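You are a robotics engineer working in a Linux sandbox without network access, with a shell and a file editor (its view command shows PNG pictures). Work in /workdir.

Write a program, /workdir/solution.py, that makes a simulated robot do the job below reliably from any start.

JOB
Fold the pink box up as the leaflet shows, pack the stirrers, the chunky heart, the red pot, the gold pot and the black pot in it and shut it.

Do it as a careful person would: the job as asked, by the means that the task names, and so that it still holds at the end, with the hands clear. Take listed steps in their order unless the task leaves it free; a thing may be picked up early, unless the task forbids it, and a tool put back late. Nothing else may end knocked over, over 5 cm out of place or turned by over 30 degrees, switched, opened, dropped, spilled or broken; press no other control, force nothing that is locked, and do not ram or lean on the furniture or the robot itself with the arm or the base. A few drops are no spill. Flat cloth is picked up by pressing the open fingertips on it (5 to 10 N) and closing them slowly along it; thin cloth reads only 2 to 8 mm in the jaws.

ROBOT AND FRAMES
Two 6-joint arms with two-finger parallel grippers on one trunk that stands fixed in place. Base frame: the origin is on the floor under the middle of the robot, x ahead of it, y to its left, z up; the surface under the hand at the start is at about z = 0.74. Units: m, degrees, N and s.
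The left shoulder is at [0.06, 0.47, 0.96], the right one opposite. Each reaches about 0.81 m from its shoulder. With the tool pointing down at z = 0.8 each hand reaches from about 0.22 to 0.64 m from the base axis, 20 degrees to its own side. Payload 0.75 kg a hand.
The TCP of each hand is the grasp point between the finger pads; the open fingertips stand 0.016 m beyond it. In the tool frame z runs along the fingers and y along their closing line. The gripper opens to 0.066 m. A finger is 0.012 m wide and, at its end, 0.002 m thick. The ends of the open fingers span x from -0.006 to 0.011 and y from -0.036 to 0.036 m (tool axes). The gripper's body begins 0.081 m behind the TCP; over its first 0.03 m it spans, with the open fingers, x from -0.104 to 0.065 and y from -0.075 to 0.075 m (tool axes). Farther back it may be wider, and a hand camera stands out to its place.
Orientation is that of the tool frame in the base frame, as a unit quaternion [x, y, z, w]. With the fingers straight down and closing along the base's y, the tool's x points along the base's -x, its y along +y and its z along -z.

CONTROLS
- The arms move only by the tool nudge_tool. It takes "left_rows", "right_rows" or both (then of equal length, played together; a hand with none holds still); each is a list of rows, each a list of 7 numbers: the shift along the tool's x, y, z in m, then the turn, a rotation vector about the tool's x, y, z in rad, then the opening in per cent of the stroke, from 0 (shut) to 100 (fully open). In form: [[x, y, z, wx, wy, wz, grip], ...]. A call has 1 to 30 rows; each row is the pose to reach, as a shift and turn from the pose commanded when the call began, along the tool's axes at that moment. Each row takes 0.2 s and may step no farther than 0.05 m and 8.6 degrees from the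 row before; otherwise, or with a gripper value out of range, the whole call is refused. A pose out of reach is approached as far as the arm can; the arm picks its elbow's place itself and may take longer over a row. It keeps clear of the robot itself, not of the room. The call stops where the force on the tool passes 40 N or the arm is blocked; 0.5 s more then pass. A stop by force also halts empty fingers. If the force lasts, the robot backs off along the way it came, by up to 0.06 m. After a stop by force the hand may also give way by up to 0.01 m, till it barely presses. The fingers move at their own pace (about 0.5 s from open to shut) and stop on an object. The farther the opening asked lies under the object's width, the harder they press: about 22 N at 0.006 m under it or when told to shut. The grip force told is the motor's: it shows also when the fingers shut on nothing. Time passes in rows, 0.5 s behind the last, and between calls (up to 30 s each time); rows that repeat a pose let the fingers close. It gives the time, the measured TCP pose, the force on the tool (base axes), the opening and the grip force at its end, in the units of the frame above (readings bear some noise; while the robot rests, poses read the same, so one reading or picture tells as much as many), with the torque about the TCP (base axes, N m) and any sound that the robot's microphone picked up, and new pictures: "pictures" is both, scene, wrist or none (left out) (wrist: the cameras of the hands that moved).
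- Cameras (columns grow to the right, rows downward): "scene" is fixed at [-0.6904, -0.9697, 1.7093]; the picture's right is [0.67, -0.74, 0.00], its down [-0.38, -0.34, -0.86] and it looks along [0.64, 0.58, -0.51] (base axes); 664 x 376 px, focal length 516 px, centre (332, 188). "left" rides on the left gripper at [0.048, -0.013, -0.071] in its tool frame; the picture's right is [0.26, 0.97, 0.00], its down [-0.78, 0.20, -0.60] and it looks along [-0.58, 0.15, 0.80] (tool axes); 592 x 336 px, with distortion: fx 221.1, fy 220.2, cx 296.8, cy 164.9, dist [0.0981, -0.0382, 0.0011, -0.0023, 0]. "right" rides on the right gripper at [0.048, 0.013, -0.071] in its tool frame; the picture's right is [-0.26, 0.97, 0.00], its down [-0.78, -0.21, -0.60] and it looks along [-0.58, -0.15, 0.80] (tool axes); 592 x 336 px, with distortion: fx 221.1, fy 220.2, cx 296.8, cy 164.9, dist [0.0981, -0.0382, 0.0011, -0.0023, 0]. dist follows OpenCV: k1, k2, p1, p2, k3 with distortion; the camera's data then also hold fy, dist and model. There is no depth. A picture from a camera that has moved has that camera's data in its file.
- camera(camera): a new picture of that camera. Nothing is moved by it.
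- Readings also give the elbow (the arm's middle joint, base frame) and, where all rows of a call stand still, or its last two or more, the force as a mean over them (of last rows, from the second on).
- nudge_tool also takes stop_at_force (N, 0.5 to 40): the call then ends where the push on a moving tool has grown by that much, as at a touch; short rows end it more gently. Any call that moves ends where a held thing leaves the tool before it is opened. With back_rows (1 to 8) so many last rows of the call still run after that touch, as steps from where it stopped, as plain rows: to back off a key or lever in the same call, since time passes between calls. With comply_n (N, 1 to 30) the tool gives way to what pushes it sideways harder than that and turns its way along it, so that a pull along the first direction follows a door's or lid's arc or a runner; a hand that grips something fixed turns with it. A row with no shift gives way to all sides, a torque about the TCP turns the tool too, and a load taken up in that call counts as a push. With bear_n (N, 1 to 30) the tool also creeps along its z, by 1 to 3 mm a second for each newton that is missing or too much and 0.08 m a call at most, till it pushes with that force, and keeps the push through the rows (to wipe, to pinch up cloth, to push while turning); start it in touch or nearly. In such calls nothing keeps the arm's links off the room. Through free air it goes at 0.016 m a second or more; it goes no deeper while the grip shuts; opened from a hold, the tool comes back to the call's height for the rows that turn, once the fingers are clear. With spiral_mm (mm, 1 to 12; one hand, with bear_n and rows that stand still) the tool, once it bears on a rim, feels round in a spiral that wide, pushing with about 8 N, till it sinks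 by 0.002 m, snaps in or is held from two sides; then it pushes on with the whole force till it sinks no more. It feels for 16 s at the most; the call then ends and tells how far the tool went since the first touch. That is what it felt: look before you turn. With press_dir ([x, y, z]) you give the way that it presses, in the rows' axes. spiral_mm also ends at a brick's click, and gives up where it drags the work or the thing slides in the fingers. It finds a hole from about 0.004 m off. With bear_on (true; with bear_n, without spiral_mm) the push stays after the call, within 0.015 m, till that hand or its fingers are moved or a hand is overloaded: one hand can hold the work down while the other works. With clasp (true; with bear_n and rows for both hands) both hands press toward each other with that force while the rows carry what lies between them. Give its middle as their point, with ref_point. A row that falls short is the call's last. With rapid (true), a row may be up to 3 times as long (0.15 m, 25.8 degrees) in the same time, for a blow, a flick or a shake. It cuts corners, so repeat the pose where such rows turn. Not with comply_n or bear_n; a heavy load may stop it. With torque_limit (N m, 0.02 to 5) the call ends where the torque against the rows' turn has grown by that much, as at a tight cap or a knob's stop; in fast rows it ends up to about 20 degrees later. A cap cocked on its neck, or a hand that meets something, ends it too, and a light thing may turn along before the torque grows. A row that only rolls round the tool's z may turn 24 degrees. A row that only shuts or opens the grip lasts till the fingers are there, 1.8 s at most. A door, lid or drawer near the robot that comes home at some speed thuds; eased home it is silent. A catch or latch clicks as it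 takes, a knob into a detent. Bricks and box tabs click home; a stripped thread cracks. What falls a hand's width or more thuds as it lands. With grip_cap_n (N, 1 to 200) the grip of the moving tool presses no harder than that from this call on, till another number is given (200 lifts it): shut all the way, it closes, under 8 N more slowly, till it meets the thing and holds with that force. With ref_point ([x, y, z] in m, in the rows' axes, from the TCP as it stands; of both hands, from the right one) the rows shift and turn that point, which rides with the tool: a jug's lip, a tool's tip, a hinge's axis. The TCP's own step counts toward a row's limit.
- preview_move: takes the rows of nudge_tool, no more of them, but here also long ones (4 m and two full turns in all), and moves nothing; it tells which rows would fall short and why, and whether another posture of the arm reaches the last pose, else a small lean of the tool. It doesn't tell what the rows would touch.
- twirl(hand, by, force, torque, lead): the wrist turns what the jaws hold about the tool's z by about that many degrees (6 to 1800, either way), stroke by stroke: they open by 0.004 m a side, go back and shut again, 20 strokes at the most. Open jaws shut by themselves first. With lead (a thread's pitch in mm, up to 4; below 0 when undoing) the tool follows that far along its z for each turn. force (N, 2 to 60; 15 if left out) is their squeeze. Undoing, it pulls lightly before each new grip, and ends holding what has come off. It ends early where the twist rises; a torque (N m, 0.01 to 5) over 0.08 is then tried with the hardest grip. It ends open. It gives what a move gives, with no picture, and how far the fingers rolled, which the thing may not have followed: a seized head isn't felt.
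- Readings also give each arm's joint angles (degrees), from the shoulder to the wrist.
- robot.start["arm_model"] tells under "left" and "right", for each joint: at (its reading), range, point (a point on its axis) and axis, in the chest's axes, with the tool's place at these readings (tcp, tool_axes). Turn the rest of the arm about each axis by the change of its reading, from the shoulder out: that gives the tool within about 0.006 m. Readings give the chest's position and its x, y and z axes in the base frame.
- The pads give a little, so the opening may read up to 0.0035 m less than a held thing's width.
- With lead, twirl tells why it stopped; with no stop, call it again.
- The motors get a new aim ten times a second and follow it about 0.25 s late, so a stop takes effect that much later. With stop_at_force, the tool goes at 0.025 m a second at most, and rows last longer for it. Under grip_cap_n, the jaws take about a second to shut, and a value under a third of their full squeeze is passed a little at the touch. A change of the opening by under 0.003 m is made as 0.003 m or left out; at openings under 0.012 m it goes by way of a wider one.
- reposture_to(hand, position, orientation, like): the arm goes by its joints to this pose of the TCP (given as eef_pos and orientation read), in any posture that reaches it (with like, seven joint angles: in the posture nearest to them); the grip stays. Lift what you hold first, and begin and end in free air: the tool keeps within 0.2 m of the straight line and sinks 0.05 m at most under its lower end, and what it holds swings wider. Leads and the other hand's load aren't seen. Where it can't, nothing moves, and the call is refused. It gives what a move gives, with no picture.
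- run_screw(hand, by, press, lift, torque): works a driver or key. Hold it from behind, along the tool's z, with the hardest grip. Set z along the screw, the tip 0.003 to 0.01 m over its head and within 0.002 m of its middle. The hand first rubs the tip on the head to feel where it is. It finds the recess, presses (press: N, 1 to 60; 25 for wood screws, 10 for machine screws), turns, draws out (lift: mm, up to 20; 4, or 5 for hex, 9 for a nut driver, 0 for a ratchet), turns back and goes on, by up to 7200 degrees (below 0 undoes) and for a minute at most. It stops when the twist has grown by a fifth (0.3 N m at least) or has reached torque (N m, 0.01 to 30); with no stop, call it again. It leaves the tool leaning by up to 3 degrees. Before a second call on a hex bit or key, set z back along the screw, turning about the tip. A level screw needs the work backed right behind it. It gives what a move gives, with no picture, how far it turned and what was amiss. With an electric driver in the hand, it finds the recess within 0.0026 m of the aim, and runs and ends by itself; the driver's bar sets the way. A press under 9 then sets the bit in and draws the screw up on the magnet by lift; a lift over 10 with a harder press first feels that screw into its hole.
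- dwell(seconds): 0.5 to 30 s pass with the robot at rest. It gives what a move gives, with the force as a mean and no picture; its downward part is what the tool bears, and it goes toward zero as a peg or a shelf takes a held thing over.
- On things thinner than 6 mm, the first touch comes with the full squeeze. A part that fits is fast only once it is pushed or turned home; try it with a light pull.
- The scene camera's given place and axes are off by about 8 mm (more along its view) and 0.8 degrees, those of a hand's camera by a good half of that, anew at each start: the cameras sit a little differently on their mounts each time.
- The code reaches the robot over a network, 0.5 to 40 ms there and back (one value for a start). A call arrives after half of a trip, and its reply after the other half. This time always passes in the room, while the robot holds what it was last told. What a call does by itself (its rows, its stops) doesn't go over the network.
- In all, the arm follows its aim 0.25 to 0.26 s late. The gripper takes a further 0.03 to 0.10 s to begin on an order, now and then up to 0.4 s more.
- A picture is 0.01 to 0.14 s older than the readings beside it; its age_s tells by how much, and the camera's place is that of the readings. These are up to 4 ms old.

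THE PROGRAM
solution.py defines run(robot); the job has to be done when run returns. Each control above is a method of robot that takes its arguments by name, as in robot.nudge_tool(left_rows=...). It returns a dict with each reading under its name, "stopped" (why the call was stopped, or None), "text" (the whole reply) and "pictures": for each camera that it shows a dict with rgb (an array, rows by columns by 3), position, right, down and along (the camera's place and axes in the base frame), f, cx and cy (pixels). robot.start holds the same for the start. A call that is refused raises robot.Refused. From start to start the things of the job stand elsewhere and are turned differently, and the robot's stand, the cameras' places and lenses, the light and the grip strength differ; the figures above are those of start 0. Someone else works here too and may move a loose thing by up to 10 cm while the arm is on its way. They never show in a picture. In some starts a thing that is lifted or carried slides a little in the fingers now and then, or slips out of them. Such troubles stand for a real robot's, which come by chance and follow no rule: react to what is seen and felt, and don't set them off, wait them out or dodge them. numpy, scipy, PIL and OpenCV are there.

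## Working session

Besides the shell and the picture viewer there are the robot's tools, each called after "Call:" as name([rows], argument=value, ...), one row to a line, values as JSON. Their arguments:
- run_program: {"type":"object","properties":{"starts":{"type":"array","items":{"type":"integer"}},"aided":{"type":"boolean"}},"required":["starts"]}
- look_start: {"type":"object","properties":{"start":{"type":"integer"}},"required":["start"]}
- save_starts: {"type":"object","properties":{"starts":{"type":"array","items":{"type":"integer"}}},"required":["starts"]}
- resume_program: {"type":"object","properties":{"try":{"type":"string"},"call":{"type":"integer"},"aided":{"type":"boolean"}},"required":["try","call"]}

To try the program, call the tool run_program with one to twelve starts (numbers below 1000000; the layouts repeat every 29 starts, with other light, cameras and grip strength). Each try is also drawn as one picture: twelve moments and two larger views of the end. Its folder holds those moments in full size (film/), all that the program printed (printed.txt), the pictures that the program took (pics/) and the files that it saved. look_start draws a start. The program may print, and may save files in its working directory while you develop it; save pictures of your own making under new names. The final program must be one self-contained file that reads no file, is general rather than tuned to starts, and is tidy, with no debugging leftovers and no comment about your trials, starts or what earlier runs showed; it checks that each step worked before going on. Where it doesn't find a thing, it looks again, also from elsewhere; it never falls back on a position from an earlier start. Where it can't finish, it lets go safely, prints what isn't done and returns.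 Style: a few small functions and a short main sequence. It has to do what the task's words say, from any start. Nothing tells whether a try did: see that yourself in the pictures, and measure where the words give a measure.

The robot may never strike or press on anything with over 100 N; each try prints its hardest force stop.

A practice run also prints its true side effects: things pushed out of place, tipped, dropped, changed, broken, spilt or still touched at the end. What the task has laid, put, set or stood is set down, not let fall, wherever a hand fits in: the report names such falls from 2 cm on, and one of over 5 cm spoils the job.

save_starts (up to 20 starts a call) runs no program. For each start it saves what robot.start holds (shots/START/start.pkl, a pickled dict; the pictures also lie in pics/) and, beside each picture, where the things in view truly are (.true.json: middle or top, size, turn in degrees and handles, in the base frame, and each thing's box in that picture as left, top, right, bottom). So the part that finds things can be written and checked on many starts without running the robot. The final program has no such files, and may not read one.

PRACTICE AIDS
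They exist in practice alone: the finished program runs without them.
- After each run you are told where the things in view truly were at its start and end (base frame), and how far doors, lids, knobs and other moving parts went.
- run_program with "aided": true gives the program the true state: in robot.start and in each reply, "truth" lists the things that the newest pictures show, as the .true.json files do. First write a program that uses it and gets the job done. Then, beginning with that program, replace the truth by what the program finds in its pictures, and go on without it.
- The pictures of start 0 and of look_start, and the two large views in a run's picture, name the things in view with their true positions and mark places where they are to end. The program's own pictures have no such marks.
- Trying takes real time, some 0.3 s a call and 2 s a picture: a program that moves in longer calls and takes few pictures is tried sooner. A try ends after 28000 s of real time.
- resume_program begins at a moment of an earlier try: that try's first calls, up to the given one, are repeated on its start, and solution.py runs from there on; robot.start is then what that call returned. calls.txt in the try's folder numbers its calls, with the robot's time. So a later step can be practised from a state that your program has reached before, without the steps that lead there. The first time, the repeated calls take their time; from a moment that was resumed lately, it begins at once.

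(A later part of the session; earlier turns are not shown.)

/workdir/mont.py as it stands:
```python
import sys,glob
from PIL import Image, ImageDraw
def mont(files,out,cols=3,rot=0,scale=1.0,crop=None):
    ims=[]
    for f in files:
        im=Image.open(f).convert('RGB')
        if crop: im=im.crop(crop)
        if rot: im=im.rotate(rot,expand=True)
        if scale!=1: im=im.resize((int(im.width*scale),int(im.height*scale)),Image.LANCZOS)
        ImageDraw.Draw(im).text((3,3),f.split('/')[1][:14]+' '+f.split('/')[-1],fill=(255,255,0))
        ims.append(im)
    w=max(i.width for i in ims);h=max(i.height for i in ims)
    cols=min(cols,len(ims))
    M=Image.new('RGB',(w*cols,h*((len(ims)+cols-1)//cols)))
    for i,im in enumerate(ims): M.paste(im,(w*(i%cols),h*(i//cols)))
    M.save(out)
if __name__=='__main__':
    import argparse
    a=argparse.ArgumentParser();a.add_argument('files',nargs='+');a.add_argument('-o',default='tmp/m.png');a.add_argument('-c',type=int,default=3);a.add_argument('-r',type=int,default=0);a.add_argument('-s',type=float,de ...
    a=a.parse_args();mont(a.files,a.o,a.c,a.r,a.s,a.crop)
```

View /workdir/tmp/m.png

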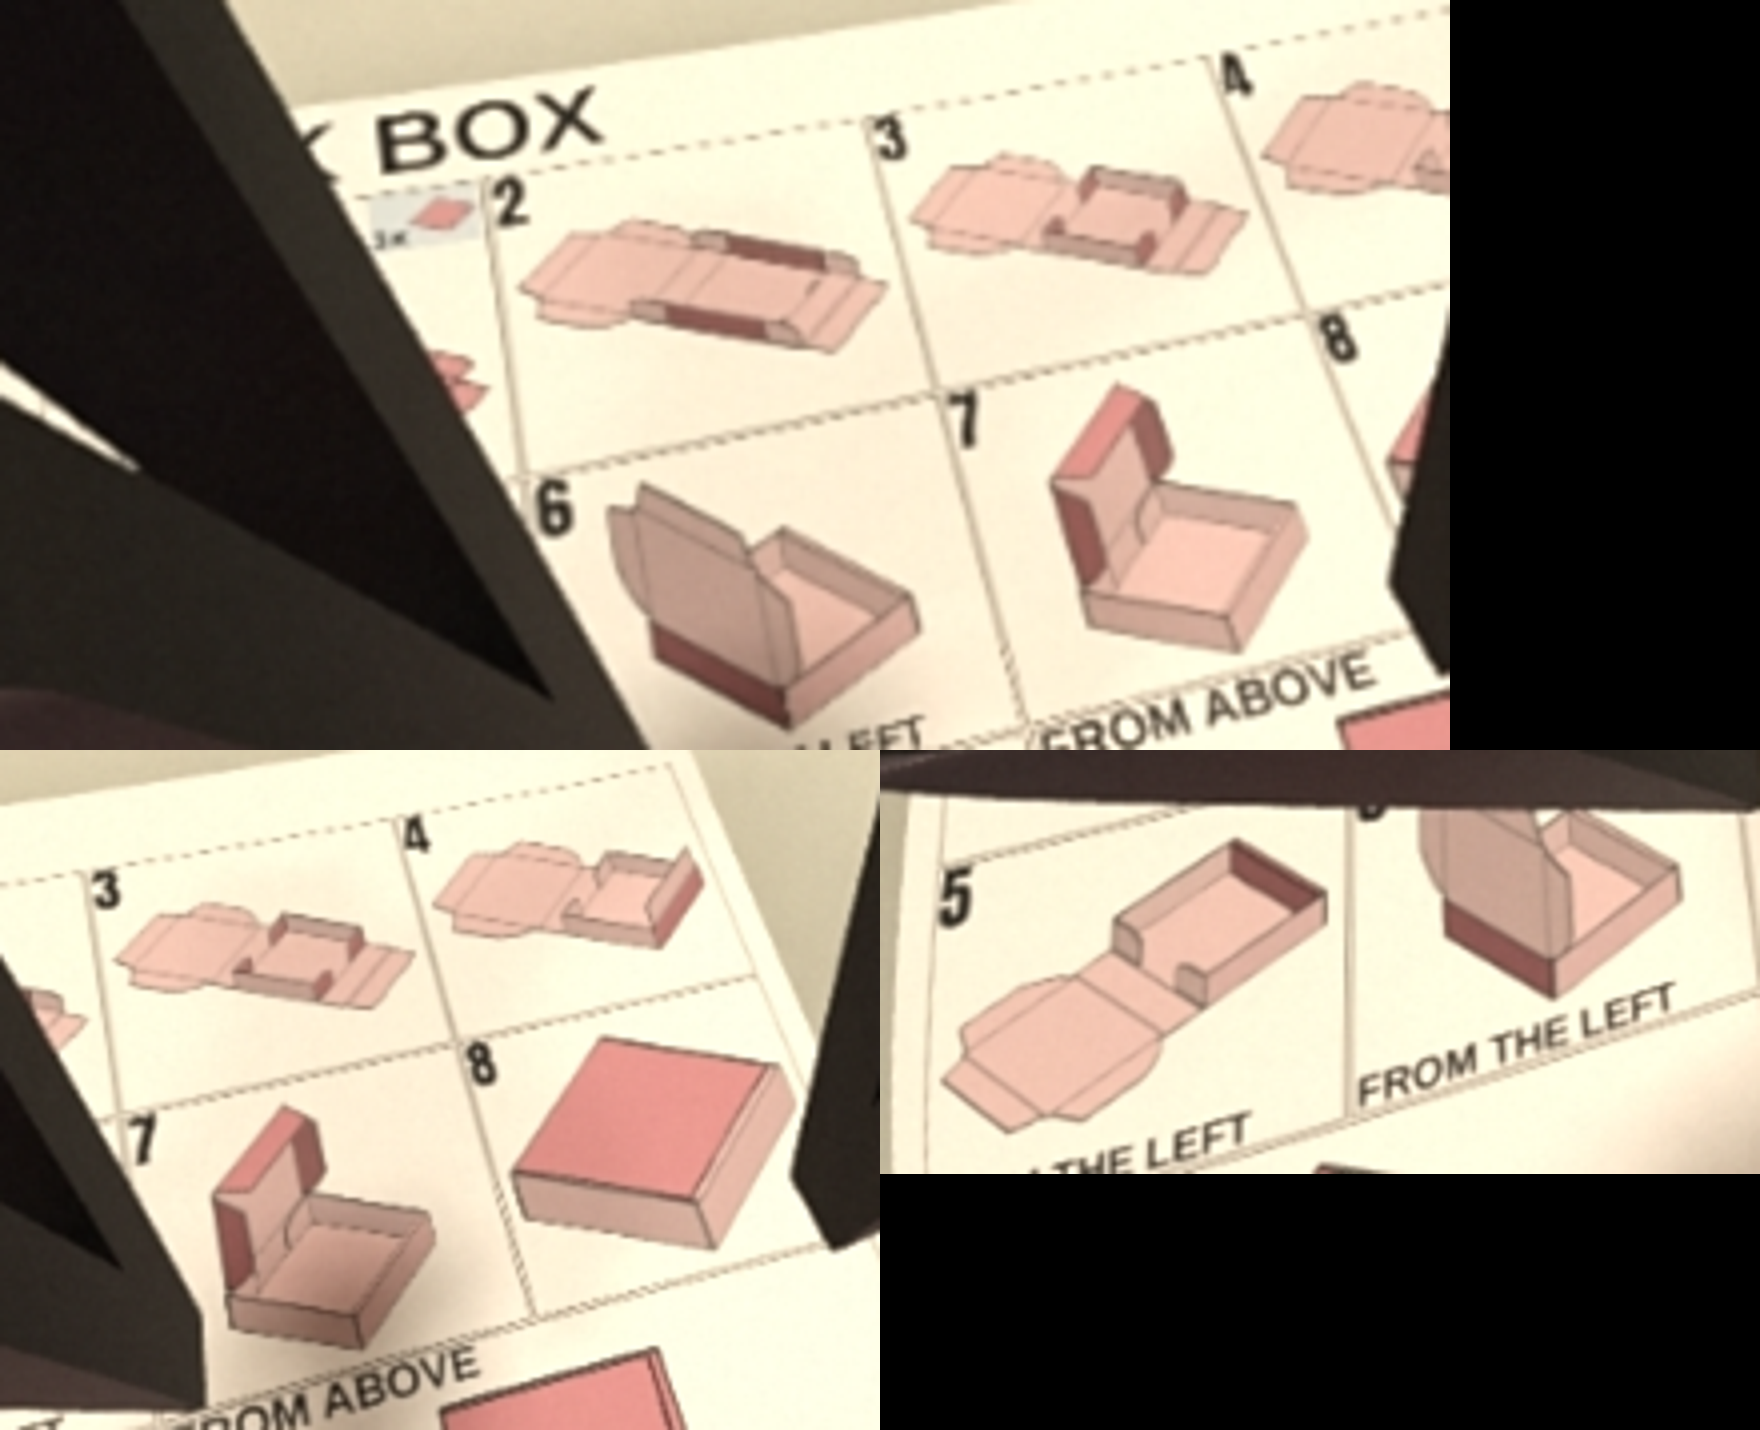

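```bash
cd /workdir; pip list 2>/dev/null | head -40; which gcc g++ cc; python3 - <<'E'
import pickle,numpy as np
for s in [0,1,2,6,15]:
    st=pickle.load(open(f'shots/{s}/start.pkl','rb'))
    print(s,st['chest position'],st['left_eef_pos'],st['right_eef_pos'],st['arm_model']['left']['point'][:2],st['arm_model']['right']['point'][:2],[ (k,st['pictures'][k]['rgb'].shape,st['pictures'][k]['f'],st['pictures'][k].get('dist'),st['pictures'][k]['position']) for k in ['left','scene']])
E
```

```text
0 [-0.0, -0.0, 0.9599] [0.3844, 0.3328, 1.0693] [0.3487, -0.043, 0.9907] [[0.06, 0.47, -0.048], [0.06, 0.47, 0.0]] [[0.06, -0.47, -0.0481], [0.06, -0.47, 0.0]] [('left', (336, 592, 3), 221.1, array([ 0.0981, -0.0382,  0.0011, -0.0023,  0.    ]), array([0.338 , 0.3201, 1.1417])), ('scene', (376, 664, 3), 516.5, None, array([-0.6904, -0.9697,  1.7093]))]
1 [-0.0001, 0.0001, 0.96] [0.3857, 0.2843, 1.0429] [0.2838, -0.0505, 1.0405] [[0.06, 0.47, -0.048], [0.06, 0.47, 0.0]] [[0.06, -0.47, -0.0481], [0.06, -0.47, 0.0]] [('left', (336, 592, 3), 221.1, array([ 0.0981, -0.0382,  0.0011, -0.0023,  0.    ]), array([0.3393, 0.2708, 1.1148])), ('scene', (376, 664, 3), 419.0, None, array([ 0.1611, -0.7973,  1.4062]))]
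2 [0.0001, -0.0, 0.96] [0.3439, 0.2379, 1.0299] [0.3477, -0.0478, 0.969] [[0.06, 0.47, -0.048], [0.06, 0.47, 0.0]] [[0.06, -0.47, -0.0481], [0.06, -0.47, 0.0]] [('left', (336, 592, 3), 221.1, array([ 0.0981, -0.0382,  0.0011, -0.0023,  0.    ]), array([0.2966, 0.2247, 1.102 ])), ('scene', (376, 664, 3), 373.4, None, array([ 0.2589, -0.8095,  1.3661]))]
6 [0.0001, -0.0002, 0.96] [0.3502, 0.3682, 1.033] [0.2868, 0.0011, 0.9826] [[0.06, 0.47, -0.0481], [0.06, 0.47, 0.0]] [[0.06, -0.47, -0.048], [0.06, -0.47, 0.0]] [('left', (336, 592, 3), 221.1, array([ 0.0981, -0.0382,  0.0011, -0.0023,  0.    ]), array([0.304, 0.355, 1.105])), ('scene', (376, 664, 3), 493.7, None, array([-0.1702,  0.5106,  1.4232]))]
15 [-0.0, 0.0001, 0.96] [0.4692, 0.3743, 0.9818] [0.3498, -0.0338, 1.0023] [[0.06, 0.47, -0.048], [0.06, 0.47, 0.0]] [[0.06, -0.47, -0.048], [0.06, -0.47, 0.0]] [('left', (336, 592, 3), 221.1, array([ 0.0981, -0.0382,  0.0011, -0.0023,  0.    ]), array([0.4234, 0.3615, 1.054 ])), ('scene', (376, 664, 3), 370.5, None, array([ 0.0749, -0.7042,  1.5256]))]which: no gcc in (/usr/local/sbin:/usr/local/bin:/usr/sbin:/usr/bin:/sbin:/bin)
which: no g++ in (/usr/local/sbin:/usr/local/bin:/usr/sbin:/usr/bin:/sbin:/bin)
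which: no cc in (/usr/local/sbin:/usr/local/bin:/usr/sbin:/usr/bin:/sbin:/bin)
```

```bash
cd /workdir; mkdir -p src; cat > src/base.py <<'E'
import time, pickle
import cv2
import numpy as np
from scipy.spatial.transform import Rotation as Rot

HANDS = ("left", "right")
SIGN = {"left": -1.0, "right": 1.0}
TABLE = 0.74
UPPER, FORE, HAND = np.hypot(0.0594, 0.3), 0.3, 0.2
UPPER_LEAN = np.arctan2(0.0594, 0.3)
TOOL0 = np.array([[0, 0, 1.0], [0, 1, 0], [-1, 0, 0]])
LIMITS = np.radians([[-175, 175], [-104, 70], [2, 178], [-175, 175], [-105, 126], [-175, 175]])

def rx(a):
    c, s = np.cos(a), np.sin(a)
    return np.array([[1, 0, 0], [0, c, -s], [0, s, c]])
def ry(a):
    c, s = np.cos(a), np.sin(a)
    return np.array([[c, 0, s], [0, 1, 0], [-s, 0, c]])
def rz(a):
    c, s = np.cos(a), np.sin(a)
    return np.array([[c, -s, 0], [s, c, 0], [0, 0, 1]])
def unit(v):
    v = np.asarray(v, float)
    return v / np.linalg.norm(v)
def pose(R=np.eye(3), p=(0, 0, 0)):
    T = np.eye(4)
    T[:3, :3], T[:3, 3] = R, p
    return T
def inv(T):
    return pose(T[:3, :3].T, -T[:3, :3].T @ T[:3, 3])
def apply(T, pts):
    return np.asarray(pts, float) @ T[:3, :3].T + T[:3, 3]
def rotvec(R):
    return Rot.from_matrix(R).as_rotvec()
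def rotmat(v):
    return cv2.Rodrigues(np.asarray(v, float))[0]
def shoulder(hand):
    return np.array([0.06, -0.47 * SIGN[hand], 0.96])

def fk(hand, q):
    s = SIGN[hand]
    R = rz(s * q[0])
    elbow = shoulder(hand) + R @ ry(q[1] + UPPER_LEAN)[:, 2] * UPPER
    R = R @ ry(q[1] + q[2] - np.pi / 2)
    wrist = elbow + R[:, 0] * FORE
    R = R @ rx(s * q[3]) @ ry(q[4]) @ rx(s * q[5])
    return pose(R @ TOOL0, wrist + R[:, 0] * HAND)

def ik(hand, T, near=None):
    s = SIGN[hand]
    w = T[:3, 3] - HAND * T[:3, 2] - shoulder(hand)
    d = np.linalg.norm(w)
    if d > UPPER + FORE - 1e-4:
        return None
    yaw = np.arctan2(w[1], w[0])
    line = np.arctan2(np.hypot(w[0], w[1]), w[2])
    q2 = line - np.arccos((UPPER**2 + d * d - FORE**2) / (2 * UPPER * d)) - UPPER_LEAN
    fore = line + np.arccos((FORE**2 + d * d - UPPER**2) / (2 * FORE * d))
    M = (rz(yaw) @ ry(fore - np.pi / 2)).T @ T[:3, :3] @ TOOL0.T
    q4, q5, q6 = np.arctan2(M[1, 0], -M[2, 0]), np.arccos(np.clip(M[0, 0], -1, 1)), np.arctan2(M[0, 1], M[0, 2])
    return np.array([s * yaw, q2, fore - q2, s * q4, q5, s * q6])

def joints(reply, hand):
    return np.radians(np.delete(reply[hand + "_joint angles"], 2))

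def down(yaw=0.0, pitch=0.0, roll=0.0):
    """tool down, tool -x toward azimuth yaw; pitch tilts the fingers toward that azimuth"""
    return rz(np.radians(yaw)) @ ry(-np.radians(pitch)) @ rx(np.radians(roll)) @ np.diag([-1.0, 1, -1])
E
cat > src/e1.py <<'E'
def run(robot):
    LOG=[]
    r=robot.start
    cmd={h:pose(Rot.from_quat(r[h+'_orientation']).as_matrix(),r[h+'_eef_pos']) for h in HANDS}
    LOG.append(dict(r=r,cmd=dict(cmd),hand=None))
    def go(h,p,R,grip=100,**kw):
        T=pose(R,p)
        q=ik(h,T)
        if q is None or (q<LIMITS[:,0]+.03).any() or (q>LIMITS[:,1]-.03).any():
            print('skip',h,p,q if q is None else np.degrees(q).round()); return
        D=inv(cmd[h])@T
        rv=rotvec(D[:3,:3]); d=D[:3,3]
        n=int(max(np.linalg.norm(d)/0.03,np.linalg.norm(rv)/0.13))+1
        rows=[[*(d*i/n),*(rv*i/n),grip] for i in range(1,n+1)]
        rows+= [rows[-1]]*2
        r=robot.nudge_tool(**{h+'_rows':[[float(x) for x in a] for a in rows[:30]]},**kw)
        cmd[h]=T
        LOG.append(dict(r=r,cmd=dict(cmd),hand=h))
        print(h,np.round(p,3),(np.degrees(joints(r,h)-q)).round(2),np.degrees(q).round(),r['stopped'])
        return r
    b=[t for t in r['truth'] if t['name']=='pink box'][0]
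    B=pose(rz(np.radians(b['yaw'])),[*b['centre'][:2],TABLE])
    def look(h,target,yaw,pitch,dist,grip=100):
        R=down(yaw,pitch)
        ray=R@unit([-0.33,0,0.94])
        cam=apply(B,[*target,0])-ray*dist
        go(h,cam-R@[0.048,0,-0.071],R,grip,pictures='wrist')
    for a in [((0,0),0,-10,.33),((0,0.2),0,-15,.33),((0,0.22),-20,-15,.22),((0,0.1),10,-10,.2),((0,0),20,-10,.22),((0,-0.08),30,-5,.22),((0,-0.1),70,0,.25),((0,0),90,0,.3),((0,0.15),90,0,.3),((0,0),130,15,.3),((0.08,0),60,10,.18),((-0.08,0),30,10,.18),((0,0.15),-40,0,.3)]:
        look('right',*a)
    go('right',[0.3,-0.3,1.0],down(0))
    for a in [((0,-0.1),-70,0,.3),((0,-0.05),-90,5,.3),((0,-0.1),-40,0,.25),((0,-0.1),0,0,.28),((0,-0.12),-70,0,.18),((0.08,-0.1),-100,0,.2),((-0.08,-0.1),-60,10,.2),((0,0),-70,25,.3),((0,-0.1),-140,0,.28)]:
        look('left',*a)
    go('left',[0.3,0.15,0.9],down(-90,30))
    for yaw,g in [(0,100),(90,100),(90,0),(180,0),(0,0)]:
        go('right',[0.3,-0.08,0.88],down(yaw),g,pictures='wrist')
        robot.camera(camera='left')
    pickle.dump(LOG,open('log.pkl','wb'))
E
cat src/base.py src/e1.py > solution.py
python3 - <<'E'
import sys;sys.path.insert(0,'src')
from base import *
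for s in range(0,10,3):
    r=pickle.load(open(f'shots/{s}/start.pkl','rb'))
    for h in HANDS:
        T=fk(h,joints(r,h))
        print((T[:3,3]-r[h+'_eef_pos']).round(4),np.degrees(rotvec(T[:3,:3]@Rot.from_quat(r[h+'_orientation']).as_matrix().T)).round(2),np.abs(ik(h,T)-joints(r,h)).max())
E
```

```text
[-0.0002  0.0002 -0.0003] [ 0.01  0.07 -0.1 ] 2.654126918244515e-16
[ 0.0002 -0.0003 -0.0003] [ 0.07  0.05 -0.07] 1.1102230246251565e-16
[ 0.0001  0.0004 -0.0003] [-0.04  0.01  0.02] 1.1102230246251565e-15
[ 0.0001 -0.0003 -0.0002] [0.02 0.09 0.02] 6.661338147750939e-16
[ 0.      0.0002 -0.0003] [-0.01  0.03  0.01] 2.220446049250313e-16
[ 0.0003 -0.0005 -0.0004] [0.05 0.13 0.05] 8.881784197001252e-16
[-0.     -0.0002 -0.0003] [ 0.08  0.1  -0.07] 2.220446049250313e-16
[ 0.     -0.0002  0.0003] [ 0.2  -0.01 -0.06] 6.661338147750939e-16
```

Call:
run_program(starts=[0,13], aided=true)

```text
start 0: the program ran to its end; ended at 65 s after 32 calls; force stops 0; side effects: none; picture: runs/005_start0/film.png
truly, at the start (base frame, m): pink box middle [0.397, -0.073, 0.741], turned 157.0 degrees; stirrers middle [0.317, 0.345, 0.748], turned 62.0 degrees; pink box inside top [0.396, -0.075, 0.743], turned 157.0 degrees; chunky heart middle [0.49, 0.287, 0.749], turned -163.0 degrees; red pot middle [0.423, 0.167, 0.755], turned -16.0 degrees; gold pot middle [0.32, 0.155, 0.755], turned 100.0 degrees; black pot middle [0.397, 0.247, 0.755], turned -106.0 degrees; pink box right side middle [0.285, -0.024, 0.741], turned to 0.0 degrees (shut 90.0, open 0.0); pink box front wall middle [0.442, 0.03, 0.741], turned to -0.0 degrees (shut 90.0, open 0.0); pink box back wall middle [0.352, -0.176, 0.741], turned to -0.0 degrees (shut 90.0, open 0.0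); pink box right front ear middle [0.33, 0.079, 0.741], turned to -0.0 degrees (shut 90.0, open 0.0); pink box wall top middle [0.453, 0.057, 0.741], turned to -0.0 degrees (shut 90.0, open 0.0); pink box inner wall middle [0.464, 0.083, 0.741], turned to -0.0 degrees (shut 90.0, open 0.0); pink box left side middle [0.509, -0.121, 0.741], turned to 0.0 degrees (shut 90.0, open 0.0); pink box left front ear middle [0.554, -0.018, 0.741], turned to -0.0 degrees (shut 90.0, open 0.0); pink box left back ear middle [0.465, -0.224, 0.741], turned to 0.0 degrees (shut 90.0, open 0.0)
truly, at the end (base frame, m): pink box middle [0.397, -0.073, 0.741], turned 157.0 degrees; stirrers middle [0.317, 0.345, 0.748], turned 62.0 degrees; pink box inside top [0.396, -0.075, 0.743], turned 157.0 degrees; chunky heart middle [0.49, 0.287, 0.749], turned -163.0 degrees; red pot middle [0.423, 0.167, 0.755], turned -16.0 degrees; gold pot middle [0.32, 0.155, 0.755], turned 100.0 degrees; black pot middle [0.397, 0.247, 0.755], turned -106.0 degrees; pink box right side middle [0.285, -0.024, 0.741], turned to 0.0 degrees (shut 90.0, open 0.0); pink box right back ear middle [0.241, -0.127, 0.741], turned to 0.0 degrees (shut 90.0, open 0.0); pink box right front ear middle [0.33, 0.079, 0.741], turned to -0.0 degrees (shut 90.0, open 0.0); pink box back wall middle [0.352, -0.176, 0.741], turned to -0.0 degrees (shut 90.0, open 0.0); pink box right lid wing middle [0.206, -0.233, 0.741], turned to 0.0 degrees (shut 90.0, open 0.0); pink box front wall middle [0.442, 0.03, 0.741], turned to -0.0 degrees (shut 90.0, open 0.0); pink box lid middle [0.31, -0.274, 0.741], turned to 0.0 degrees (shut 90.0, open 0.0); pink box inner wall middle [0.464, 0.083, 0.741], turned to -0.0 degrees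 (shut 90.0, open 0.0); pink box wall top middle [0.453, 0.057, 0.741], turned to -0.0 degrees (shut 90.0, open 0.0)
truly, parts that move: pink box right side turns from 90 (shut) to 0 (open) degrees: 0 at the start, 0 to 0 on the way, 0 at the end; pink box front wall turns from 90 (shut) to 0 (open) degrees: -0 at the start, -0 to -0 on the way, -0 at the end; pink box back wall turns from 90 (shut) to 0 (open) degrees: -0 at the start, -0 to -0 on the way, -0 at the end; pink box right front ear turns from 90 (shut) to 0 (open) degrees: -0 at the start, -0 to -0 on the way, -0 at the end; pink box wall top turns from 90 (shut) to 0 (open) degrees: -0 at the start, -0 to -0 on the way, -0 at the end; pink box inner wall turns from 90 (shut) to 0 (open) degrees: -0 at the start, -0 to -0 on the way, -0 at the end; pink box left side turns from 90 (shut) to 0 (open) degrees: 0 at the start, 0 to 0 on the way, 0 at the end; pink box left front ear turns from 90 (shut) to 0 (open) degrees: -0 at the start, -0 to -0 on the way, -0 at the end
t [ 0.36  -0.165  0.859] [-0.35 -0.82  1.07  0.64 -0.66 -0.01] [43. 28. 90.  6. 70. 31.] None
right [ 0.396 -0.073  0.879] [-0.32 -0.25 -0.08  0.33  0.17  0.24] [48. 45. 55.  5. 89. 27.] None
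skip right [ 0.41710805 -0.00579732  0.87822806] None
right [ 0.424 -0.014  0.905] [-0.11 -0.61  0.97  0.1  -0.36  0.59] [ 51.  58.  25.   0.  97. -19.] None
right [ 0.397 -0.124  0.952] [ 0.28  0.62  0.49  0.2  -0.61  0.58] [ 46.  26.  73.   0.  80. -44.] None
right [ 0.338 -0.262  0.952] [ 0.19  0.09  0.24  0.3  -0.43  0.09] [ 37.   1. 109.   0.  69. -53.] None
right [ 0.464 -0.153  0.932] [ 0.23 -1.01  1.46  0.64 -0.62 -0.05] [  32.   35.   64.   15.   83. -100.] None
right [ 0.309 -0.067  0.835] [-0.28 -0.48  0.03  0.26 -0.45 -0.51] [58. 27. 97.  0. 46. -2.] None
right [ 0.446 -0.119  0.835] [ 0.   -0.79  0.65  0.65 -0.15 -0.43] [43. 35. 82. -3. 53. 15.] None
right [ 0.299 -0.178  0.952] [-0.39  0.38 -0.03  0.2  -0.35 -0.79] [ 51.   7. 103.   0.  71.  91.] None
right [ 0.3 -0.3  1. ] [-0.21 -0.17  0.39  0.6  -0.43 -0.01] [ 35. -11. 114.   0.  77.  35.] None
left [0.419 0.067 0.952] [-0.12  0.56 -0.69 -0.5   0.63  0.08] [ 48.  40.  49.  -0.  90. -22.] None
left [0.417 0.043 0.947] [-0.18  0.41 -0.58 -0.59  0.64  0.42] [ 49.  41.  48.   3.  86. -41.] None
left [0.409 0.041 0.905] [-0.11  0.53 -0.39 -0.7   0.56 -0.31] [51. 45. 50. -0. 85. 11.] None
left [0.391 0.019 0.933] [-0.19  0.54 -0.67 -0.4   0.73 -0.49] [54. 47. 41. -0. 92. 54.] None
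left [0.44  0.048 0.839] [ 0.22  0.37 -1.51 -0.5   1.03  0.02] [ 48.  52.  49.  -0.  79. -22.] None
left [0.366 0.068 0.858] [-0.04  1.25 -0.28 -0.8   0.13  0.76] [ 53.  36.  75.  -0.  69. -47.] None
left [0.491 0.021 0.853] [ 0.41  0.05  0.34 -0.56  0.09 -0.38] [ 45.  59.  33.   3.  78. -15.] None
left [0.35  0.055 0.91 ] [-0.17  1.08 -0.16 -1.11  0.23  0.72] [ 52.  19.  97.  12.  41. -25.] None
skip left [0.47035242 0.04781424 0.93319259] None
left [0.3  0.15 0.9 ] [ 0.29  0.5  -0.15 -0.91 -0.06  0.66] [ 43.   5. 122.  37.  38. -74.] None
right [ 0.3  -0.08  0.88] [-0.39 -0.34  0.17  0.1  -0.03 -0.49] [58. 26. 88.  0. 66. 58.] None
right [ 0.3  -0.08  0.88] [-0.19 -0.24  0.17 -0.2   0.07  0.71] [ 58.  26.  88.   0.  66. -32.] None
right [ 0.3  -0.08  0.88] [-0.19 -0.24  0.07 -0.1   0.17  0.21] [ 58.  26.  88.   0.  66. -32.] None
right [ 0.3  -0.08  0.88] [-0.19 -0.24  0.07 -0.2  -0.33  0.31] [  58.   26.   88.    0.   66. -122.] None
right [ 0.3  -0.08  0.88] [-0.09 -0.24  0.07 -0.2  -0.03 -0.09] [58. 26. 88.  0. 66. 58.] None

start 13: the program ran to its end; ended at 70 s after 34 calls; force stops 0; side effects: none; picture: runs/005_start13/film.png
truly, at the start (base frame, m): pink box middle [0.393, -0.103, 0.741], turned -168.0 degrees; stirrers middle [0.418, 0.23, 0.748], turned 139.0 degrees; pink box inside top [0.393, -0.105, 0.743], turned -168.0 degrees; chunky heart middle [0.305, 0.297, 0.749], turned -104.0 degrees; red pot middle [0.356, 0.388, 0.755], turned -101.0 degrees; gold pot middle [0.301, 0.194, 0.755], turned 132.0 degrees; black pot middle [0.322, 0.128, 0.755], turned -91.0 degrees; pink box right front ear middle [0.25, -0.019, 0.741], turned to -0.0 degrees (shut 90.0, open 0.0); pink box front wall middle [0.369, 0.007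, 0.741], turned to -0.0 degrees (shut 90.0, open 0.0); pink box wall top middle [0.363, 0.035, 0.741], turned to -0.0 degrees (shut 90.0, open 0.0); pink box inner wall middle [0.357, 0.062, 0.741], turned to -0.0 degrees (shut 90.0, open 0.0); pink box right side middle [0.274, -0.129, 0.741], turned to 0.0 degrees (shut 90.0, open 0.0); pink box left front ear middle [0.488, 0.033, 0.741], turned to -0.0 degrees (shut 90.0, open 0.0); pink box right back ear middle [0.298, -0.238, 0.741], turned to 0.0 degrees (shut 90.0, open 0.0); pink box left side middle [0.512, -0.077, 0.741], turned to 0.0 degrees (shut 90.0, open 0.0); pink box back wall middle [0.417, -0.213, 0.741], turned to -0.0 degrees (shut 90.0, open 0.0)
truly, at the end (base frame, m): pink box middle [0.393, -0.103, 0.741], turned -168.0 degrees; stirrers middle [0.418, 0.23, 0.748], turned 139.0 degrees; pink box inside top [0.393, -0.105, 0.743], turned -168.0 degrees; chunky heart middle [0.305, 0.297, 0.749], turned -104.0 degrees; red pot middle [0.356, 0.388, 0.755], turned -101.0 degrees; gold pot middle [0.301, 0.194, 0.755], turned 132.0 degrees; black pot middle [0.322, 0.128, 0.755], turned -91.0 degrees; pink box right side middle [0.274, -0.129, 0.741], turned to 0.0 degrees (shut 90.0, open 0.0); pink box right front ear middle [0.25, -0.019, 0.741], turned to -0.0 degrees (shut 90.0, open 0.0); pink box front wall middle [0.369, 0.007, 0.741], turned to -0.0 degrees (shut 90.0, open 0.0); pink box inner wall middle [0.357, 0.062, 0.741], turned to -0.0 degrees (shut 90.0, open 0.0); pink box wall top middle [0.363, 0.035, 0.741], turned to -0.0 degrees (shut 90.0, open 0.0); pink box right back ear middle [0.298, -0.238, 0.741], turned to 0.0 degrees (shut 90.0, open 0.0); pink box back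 wall middle [0.417, -0.213, 0.741], turned to -0.0 degrees (shut 90.0, open 0.0); pink box left side middle [0.512, -0.077, 0.741], turned to 0.0 degrees (shut 90.0, open 0.0); pink box left front ear middle [0.488, 0.033, 0.741], turned to -0.0 degrees (shut 90.0, open 0.0)
truly, parts that move: pink box right front ear turns from 90 (shut) to 0 (open) degrees: -0 at the start, -0 to -0 on the way, -0 at the end; pink box front wall turns from 90 (shut) to 0 (open) degrees: -0 at the start, -0 to -0 on the way, -0 at the end; pink box wall top turns from 90 (shut) to 0 (open) degrees: -0 at the start, -0 to -0 on the way, -0 at the end; pink box inner wall turns from 90 (shut) to 0 (open) degrees: -0 at the start, -0 to -0 on the way, -0 at the end; pink box right side turns from 90 (shut) to 0 (open) degrees: 0 at the start, 0 to 0 on the way, 0 at the end; pink box left front ear turns from 90 (shut) to 0 (open) degrees: -0 at the start, -0 to -0 on the way, -0 at the end; pink box right back ear turns from 90 (shut) to 0 (open) degrees: 0 at the start, 0 to 0 on the way, 0 at the end; pink box left side turns from 90 (shut) to 0 (open) degrees: 0 at the start, 0 to 0 on the way, 0 at the end
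[ 0.392 -0.103  0.879] [-0.16 -0.58  0.33  0.5   0.23 -0.34] [46. 39. 66.  4. 84. 25.] None
right [ 0.365 -0.031  0.878] [ 0.09 -1.33  1.62  0.43 -0.35  0.57] [54. 45. 55.  2. 85. 24.] None
right [ 0.36  -0.038  0.905] [-0.3   0.55  0.65  0.3  -0.31  0.3 ] [ 55.  38.  63.   0.  79. -15.] None
right [ 0.393 -0.154  0.952] [ 0.13  0.95 -0.13  0.3  -0.22  0.33] [ 43.  22.  81.   0.  78. -47.] None
right [ 0.424 -0.301  0.952] [ 0.02  0.99 -0.56  0.6   0.07 -0.08] [ 25.  11.  97.   0.  72. -65.] None
right [ 0.46  -0.183  0.932] [-0.51 -0.91  1.52  0.47 -0.46 -0.3 ] [  30.   31.   71.   15.   81. -103.] None
right [ 0.3   -0.144  0.835] [-0.25  0.34  0.12  0.46 -0.45 -0.65] [ 53.  17. 114.   2.  39.  -8.] None
right [ 0.446 -0.101  0.835] [ 0.16 -0.1   0.1   0.58  0.04 -0.4 ] [45. 38. 78. -3. 55. 16.] None
right [ 0.385 -0.217  0.952] [ 0.35  0.71 -0.09  0.5  -0.42 -0.45] [38. 13. 94.  0. 73. 78.] None
right [ 0.3 -0.3  1. ] [-0.41 -0.17  0.29  0.9  -0.23 -0.51] [ 35. -11. 114.   0.  77.  35.] None
left [0.355 0.043 0.952] [-0.09  0.25  0.15 -0.6   0.1   0.31] [ 55.  35.  59.  -0.  86. -15.] None
left [0.383 0.016 0.947] [ 0.44  0.83 -1.22 -0.87  1.11  0.53] [ 54.  41.  48.   3.  86. -37.] None
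left [0.346 0.017 0.905] [-0.16  1.44 -0.37 -0.7   0.03 -0.06] [58. 40. 59. -0. 81. 18.] None
left [ 0.327 -0.005  0.933] [-0.13  0.53 -0.3  -0.8   0.47 -0.13] [61. 42. 50. -0. 88. 61.] None
left [0.364 0.025 0.839] [-0.04 -0.13 -0.23 -0.8   0.16  0.26] [ 56.  45.  63.  -0.  72. -14.] None
left [ 0.297 -0.004  0.858] [-0.32  1.57 -0.31 -0.8  -0.06  0.48] [ 63.  41.  66.  -0.  73. -37.] None
left [0.431 0.045 0.853] [-0.06  0.48 -0.43 -0.51  1.12 -0.55] [ 48.  42.  66.   2.  62. -13.] None
left [0.346 0.025 0.91 ] [-0.04  0.95  0.02 -1.33  0.28  0.78] [ 55.  23.  91.   9.  42. -21.] None
left [0.406 0.024 0.933] [-0.18  0.99 -1.56 -0.4   1.06  0.02] [ 52.  49.  37.  -0.  94. -88.] None
left [0.3  0.15 0.9 ] [ 0.49  1.   -0.65 -1.21 -0.36  0.86] [ 43.   5. 122.  37.  38. -74.] None
right [ 0.3  -0.08  0.88] [-0.19 -0.44  0.27  0.3   0.07 -0.39] [58. 26. 88.  0. 66. 58.] None
right [ 0.3  -0.08  0.88] [-0.19 -0.44  0.27  0.   -0.23  0.51] [ 58.  26.  88.   0.  66. -32.] None
right [ 0.3  -0.08  0.88] [-0.19 -0.44  0.27  0.    0.07  0.31] [ 58.  26.  88.   0.  66. -32.] None
right [ 0.3  -0.08  0.88] [-0.19 -0.34  0.17  0.   -0.43  0.51] [  58.   26.   88.    0.   66. -122.] None
right [ 0.3  -0.08  0.88] [-0.19 -0.34  0.17  0.2  -0.13 -0.59] [58. 26. 88.  0. 66. 58.] None
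```

```bash
cd /workdir; ls runs/005_start0/pics/*.png | wc -l; ls runs/005_start0; python3 - <<'E'
import pickle
from PIL import Image
L=pickle.load(open('runs/005_start13/log.pkl','rb'))
ims=[(i,h,l['r']['pictures'][h]['rgb']) for i,l in enumerate(L) for h in l['r'].get('pictures',{}) if h!='scene']
print([(i,h) for i,h,_ in ims])
sel=[2,3,4,5,8,9,10,15,16,19,20,23]
M=Image.new('RGB',(592*3,336*4))
for k,j in enumerate(sel): M.paste(Image.fromarray(ims[j][2]),(592*(k%3),336*(k//3)))
M.save('tmp/m.png')
E
ls runs/005_start13/pics/*.png
```

```text
33
calls.txt
film
film.png
log.pkl
pics
printed.txt
solution.py
[(0, 'right'), (0, 'left'), (1, 'right'), (2, 'right'), (3, 'right'), (4, 'right'), (5, 'right'), (6, 'right'), (7, 'right'), (8, 'right'), (9, 'right'), (10, 'right'), (11, 'right'), (12, 'right'), (13, 'right'), (15, 'left'), (16, 'left'), (17, 'left'), (18, 'left'), (19, 'left'), (20, 'left'), (21, 'left'), (22, 'left'), (23, 'left'), (25, 'right'), (26, 'right'), (27, 'right'), (28, 'right'), (29, 'right')]
runs/005_start13/pics/000_left.png
runs/005_start13/pics/000_right.png
runs/005_start13/pics/000_scene.png
runs/005_start13/pics/001_right.png
runs/005_start13/pics/002_right.png
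runs/005_start13/pics/003_right.png
runs/005_start13/pics/005_right.png
runs/005_start13/pics/006_right.png
runs/005_start13/pics/007_right.png
runs/005_start13/pics/009_right.png
runs/005_start13/pics/010_right.png
runs/005_start13/pics/011_right.png
runs/005_start13/pics/013_right.png
runs/005_start13/pics/014_right.png
runs/005_start13/pics/016_right.png
runs/005_start13/pics/017_right.png
runs/005_start13/pics/020_left.png
runs/005_start13/pics/022_left.png
runs/005_start13/pics/023_left.png
runs/005_start13/pics/024_left.png
runs/005_start13/pics/026_left.png
runs/005_start13/pics/027_left.png
runs/005_start13/pics/028_left.png
runs/005_start13/pics/030_left.png
runs/005_start13/pics/031_left.png
runs/005_start13/pics/034_right.png
runs/005_start13/pics/035_left.png
runs/005_start13/pics/036_right.png
runs/005_start13/pics/038_left.png
runs/005_start13/pics/039_right.png
runs/005_start13/pics/040_left.png
runs/005_start13/pics/041_right.png
runs/005_start13/pics/043_left.png
runs/005_start13/pics/044_right.png
runs/005_start13/pics/046_left.png
```

View /workdir/tmp/m.png

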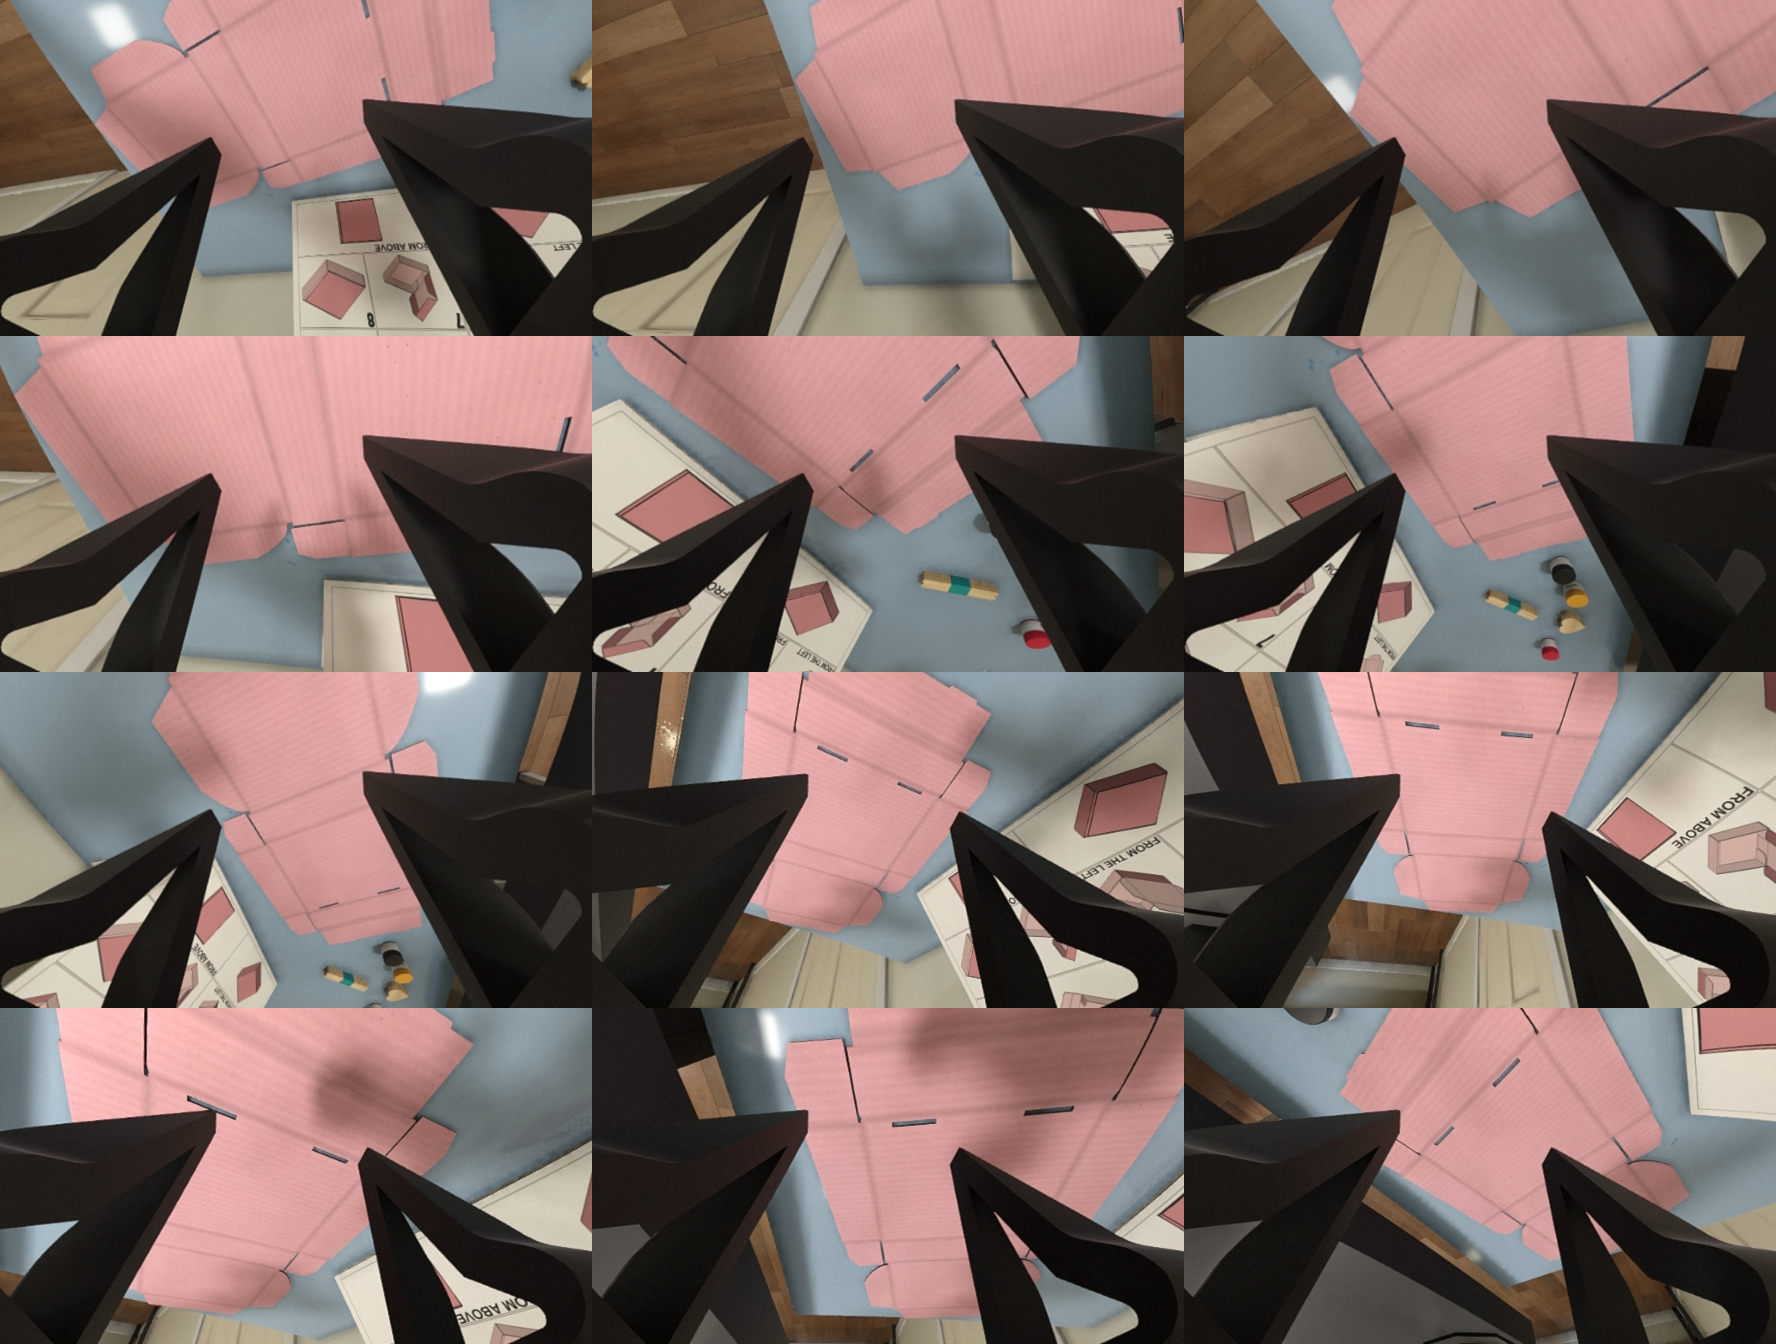

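```bash
cd /workdir; python3 mont.py runs/005_start13/pics/0{35,38,40,43}_left.png -c 2 -r 180 -s 1.5
cat > src/cam.py <<'E'

def cam_pose(pic):
    R = np.column_stack([pic["right"], pic["down"], pic["along"]])
    u, _, vt = np.linalg.svd(R)
    return pose(u @ vt, pic["position"])

def project(pic, pts):
    """Pixels of points given in the camera's frame."""
    z = np.maximum(pts[..., 2], 1e-4)
    x, y = pts[..., 0] / z, pts[..., 1] / z
    if "dist" in pic:
        k1, k2, p1, p2, k3 = pic["dist"]
        r2 = np.minimum(x * x + y * y, 2.6)
        k = 1 + r2 * (k1 + r2 * (k2 + r2 * k3))
        x, y = x * k + 2 * p1 * x * y + p2 * (r2 + 2 * x * x), y * k + p1 * (r2 + 2 * y * y) + 2 * p2 * x * y
    return np.stack([pic["f"] * x + pic["cx"], pic.get("fy", pic["f"]) * y + pic["cy"]], -1)

def top_view(pic, T, xs, ys, z=0.0):
    """The picture resampled on the plane z of the frame in which the camera has the pose T."""
    X, Y = np.meshgrid(xs, ys)
    pts = apply(inv(T), np.stack([X, Y, np.full_like(X, z)], -1))
    uv = project(pic, pts).astype(np.float32)
    h, w = pic["rgb"].shape[:2]
    ok = (pts[..., 2] > 0.02) & (uv[..., 0] > 1) & (uv[..., 0] < w - 2) & (uv[..., 1] > 1) & (uv[..., 1] < h - 2)
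    return cv2.remap(pic["rgb"], uv[..., 0], uv[..., 1], cv2.INTER_LINEAR), ok
E
cat > dev.py <<'E'
import json,glob,sys,os
from PIL import Image
np_=None
for f in ['base','cam']:
    exec(open(f'/workdir/src/{f}.py').read())
np.set_printoptions(precision=4,suppress=True,linewidth=200)
def truth(s):
    allt={}
    for c in ['scene','left','right']:
        for t in json.load(open(f'/workdir/shots/{s}/pics/000_{c}.true.json'))['things']: allt[t['name']]=t
    return allt
def truebox(s):
    t=truth(s)
    b=t['pink box']
    a=np.array(t['pink box right side']['centre'])-np.array(t['pink box left side']['centre']) if 'pink box left side' in t and 'pink box right side' in t else None
    yaw=np.arctan2(a[1],a[0]) if a is not None else np.radians(b['yaw'])
    return pose(rz(yaw),[*b['centre'][:2],TABLE])
def start(s): return pickle.load(open(f'/workdir/shots/{s}/start.pkl','rb'))
E
python3 - <<'E'
exec(open('dev.py').read())
xs=np.arange(-0.19,0.19,0.0005);ys=np.arange(0.39,-0.24,-0.0005)
ims=[]
for s in [1,10]:
    p=start(s)['pictures']['scene']
    im,ok=top_view(p,inv(truebox(s))@cam_pose(p),xs,ys,0.002)
    ims.append(im)
Image.fromarray(np.hstack(ims)).save('tmp/m2.png')
E
```

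```text
(no output)
```

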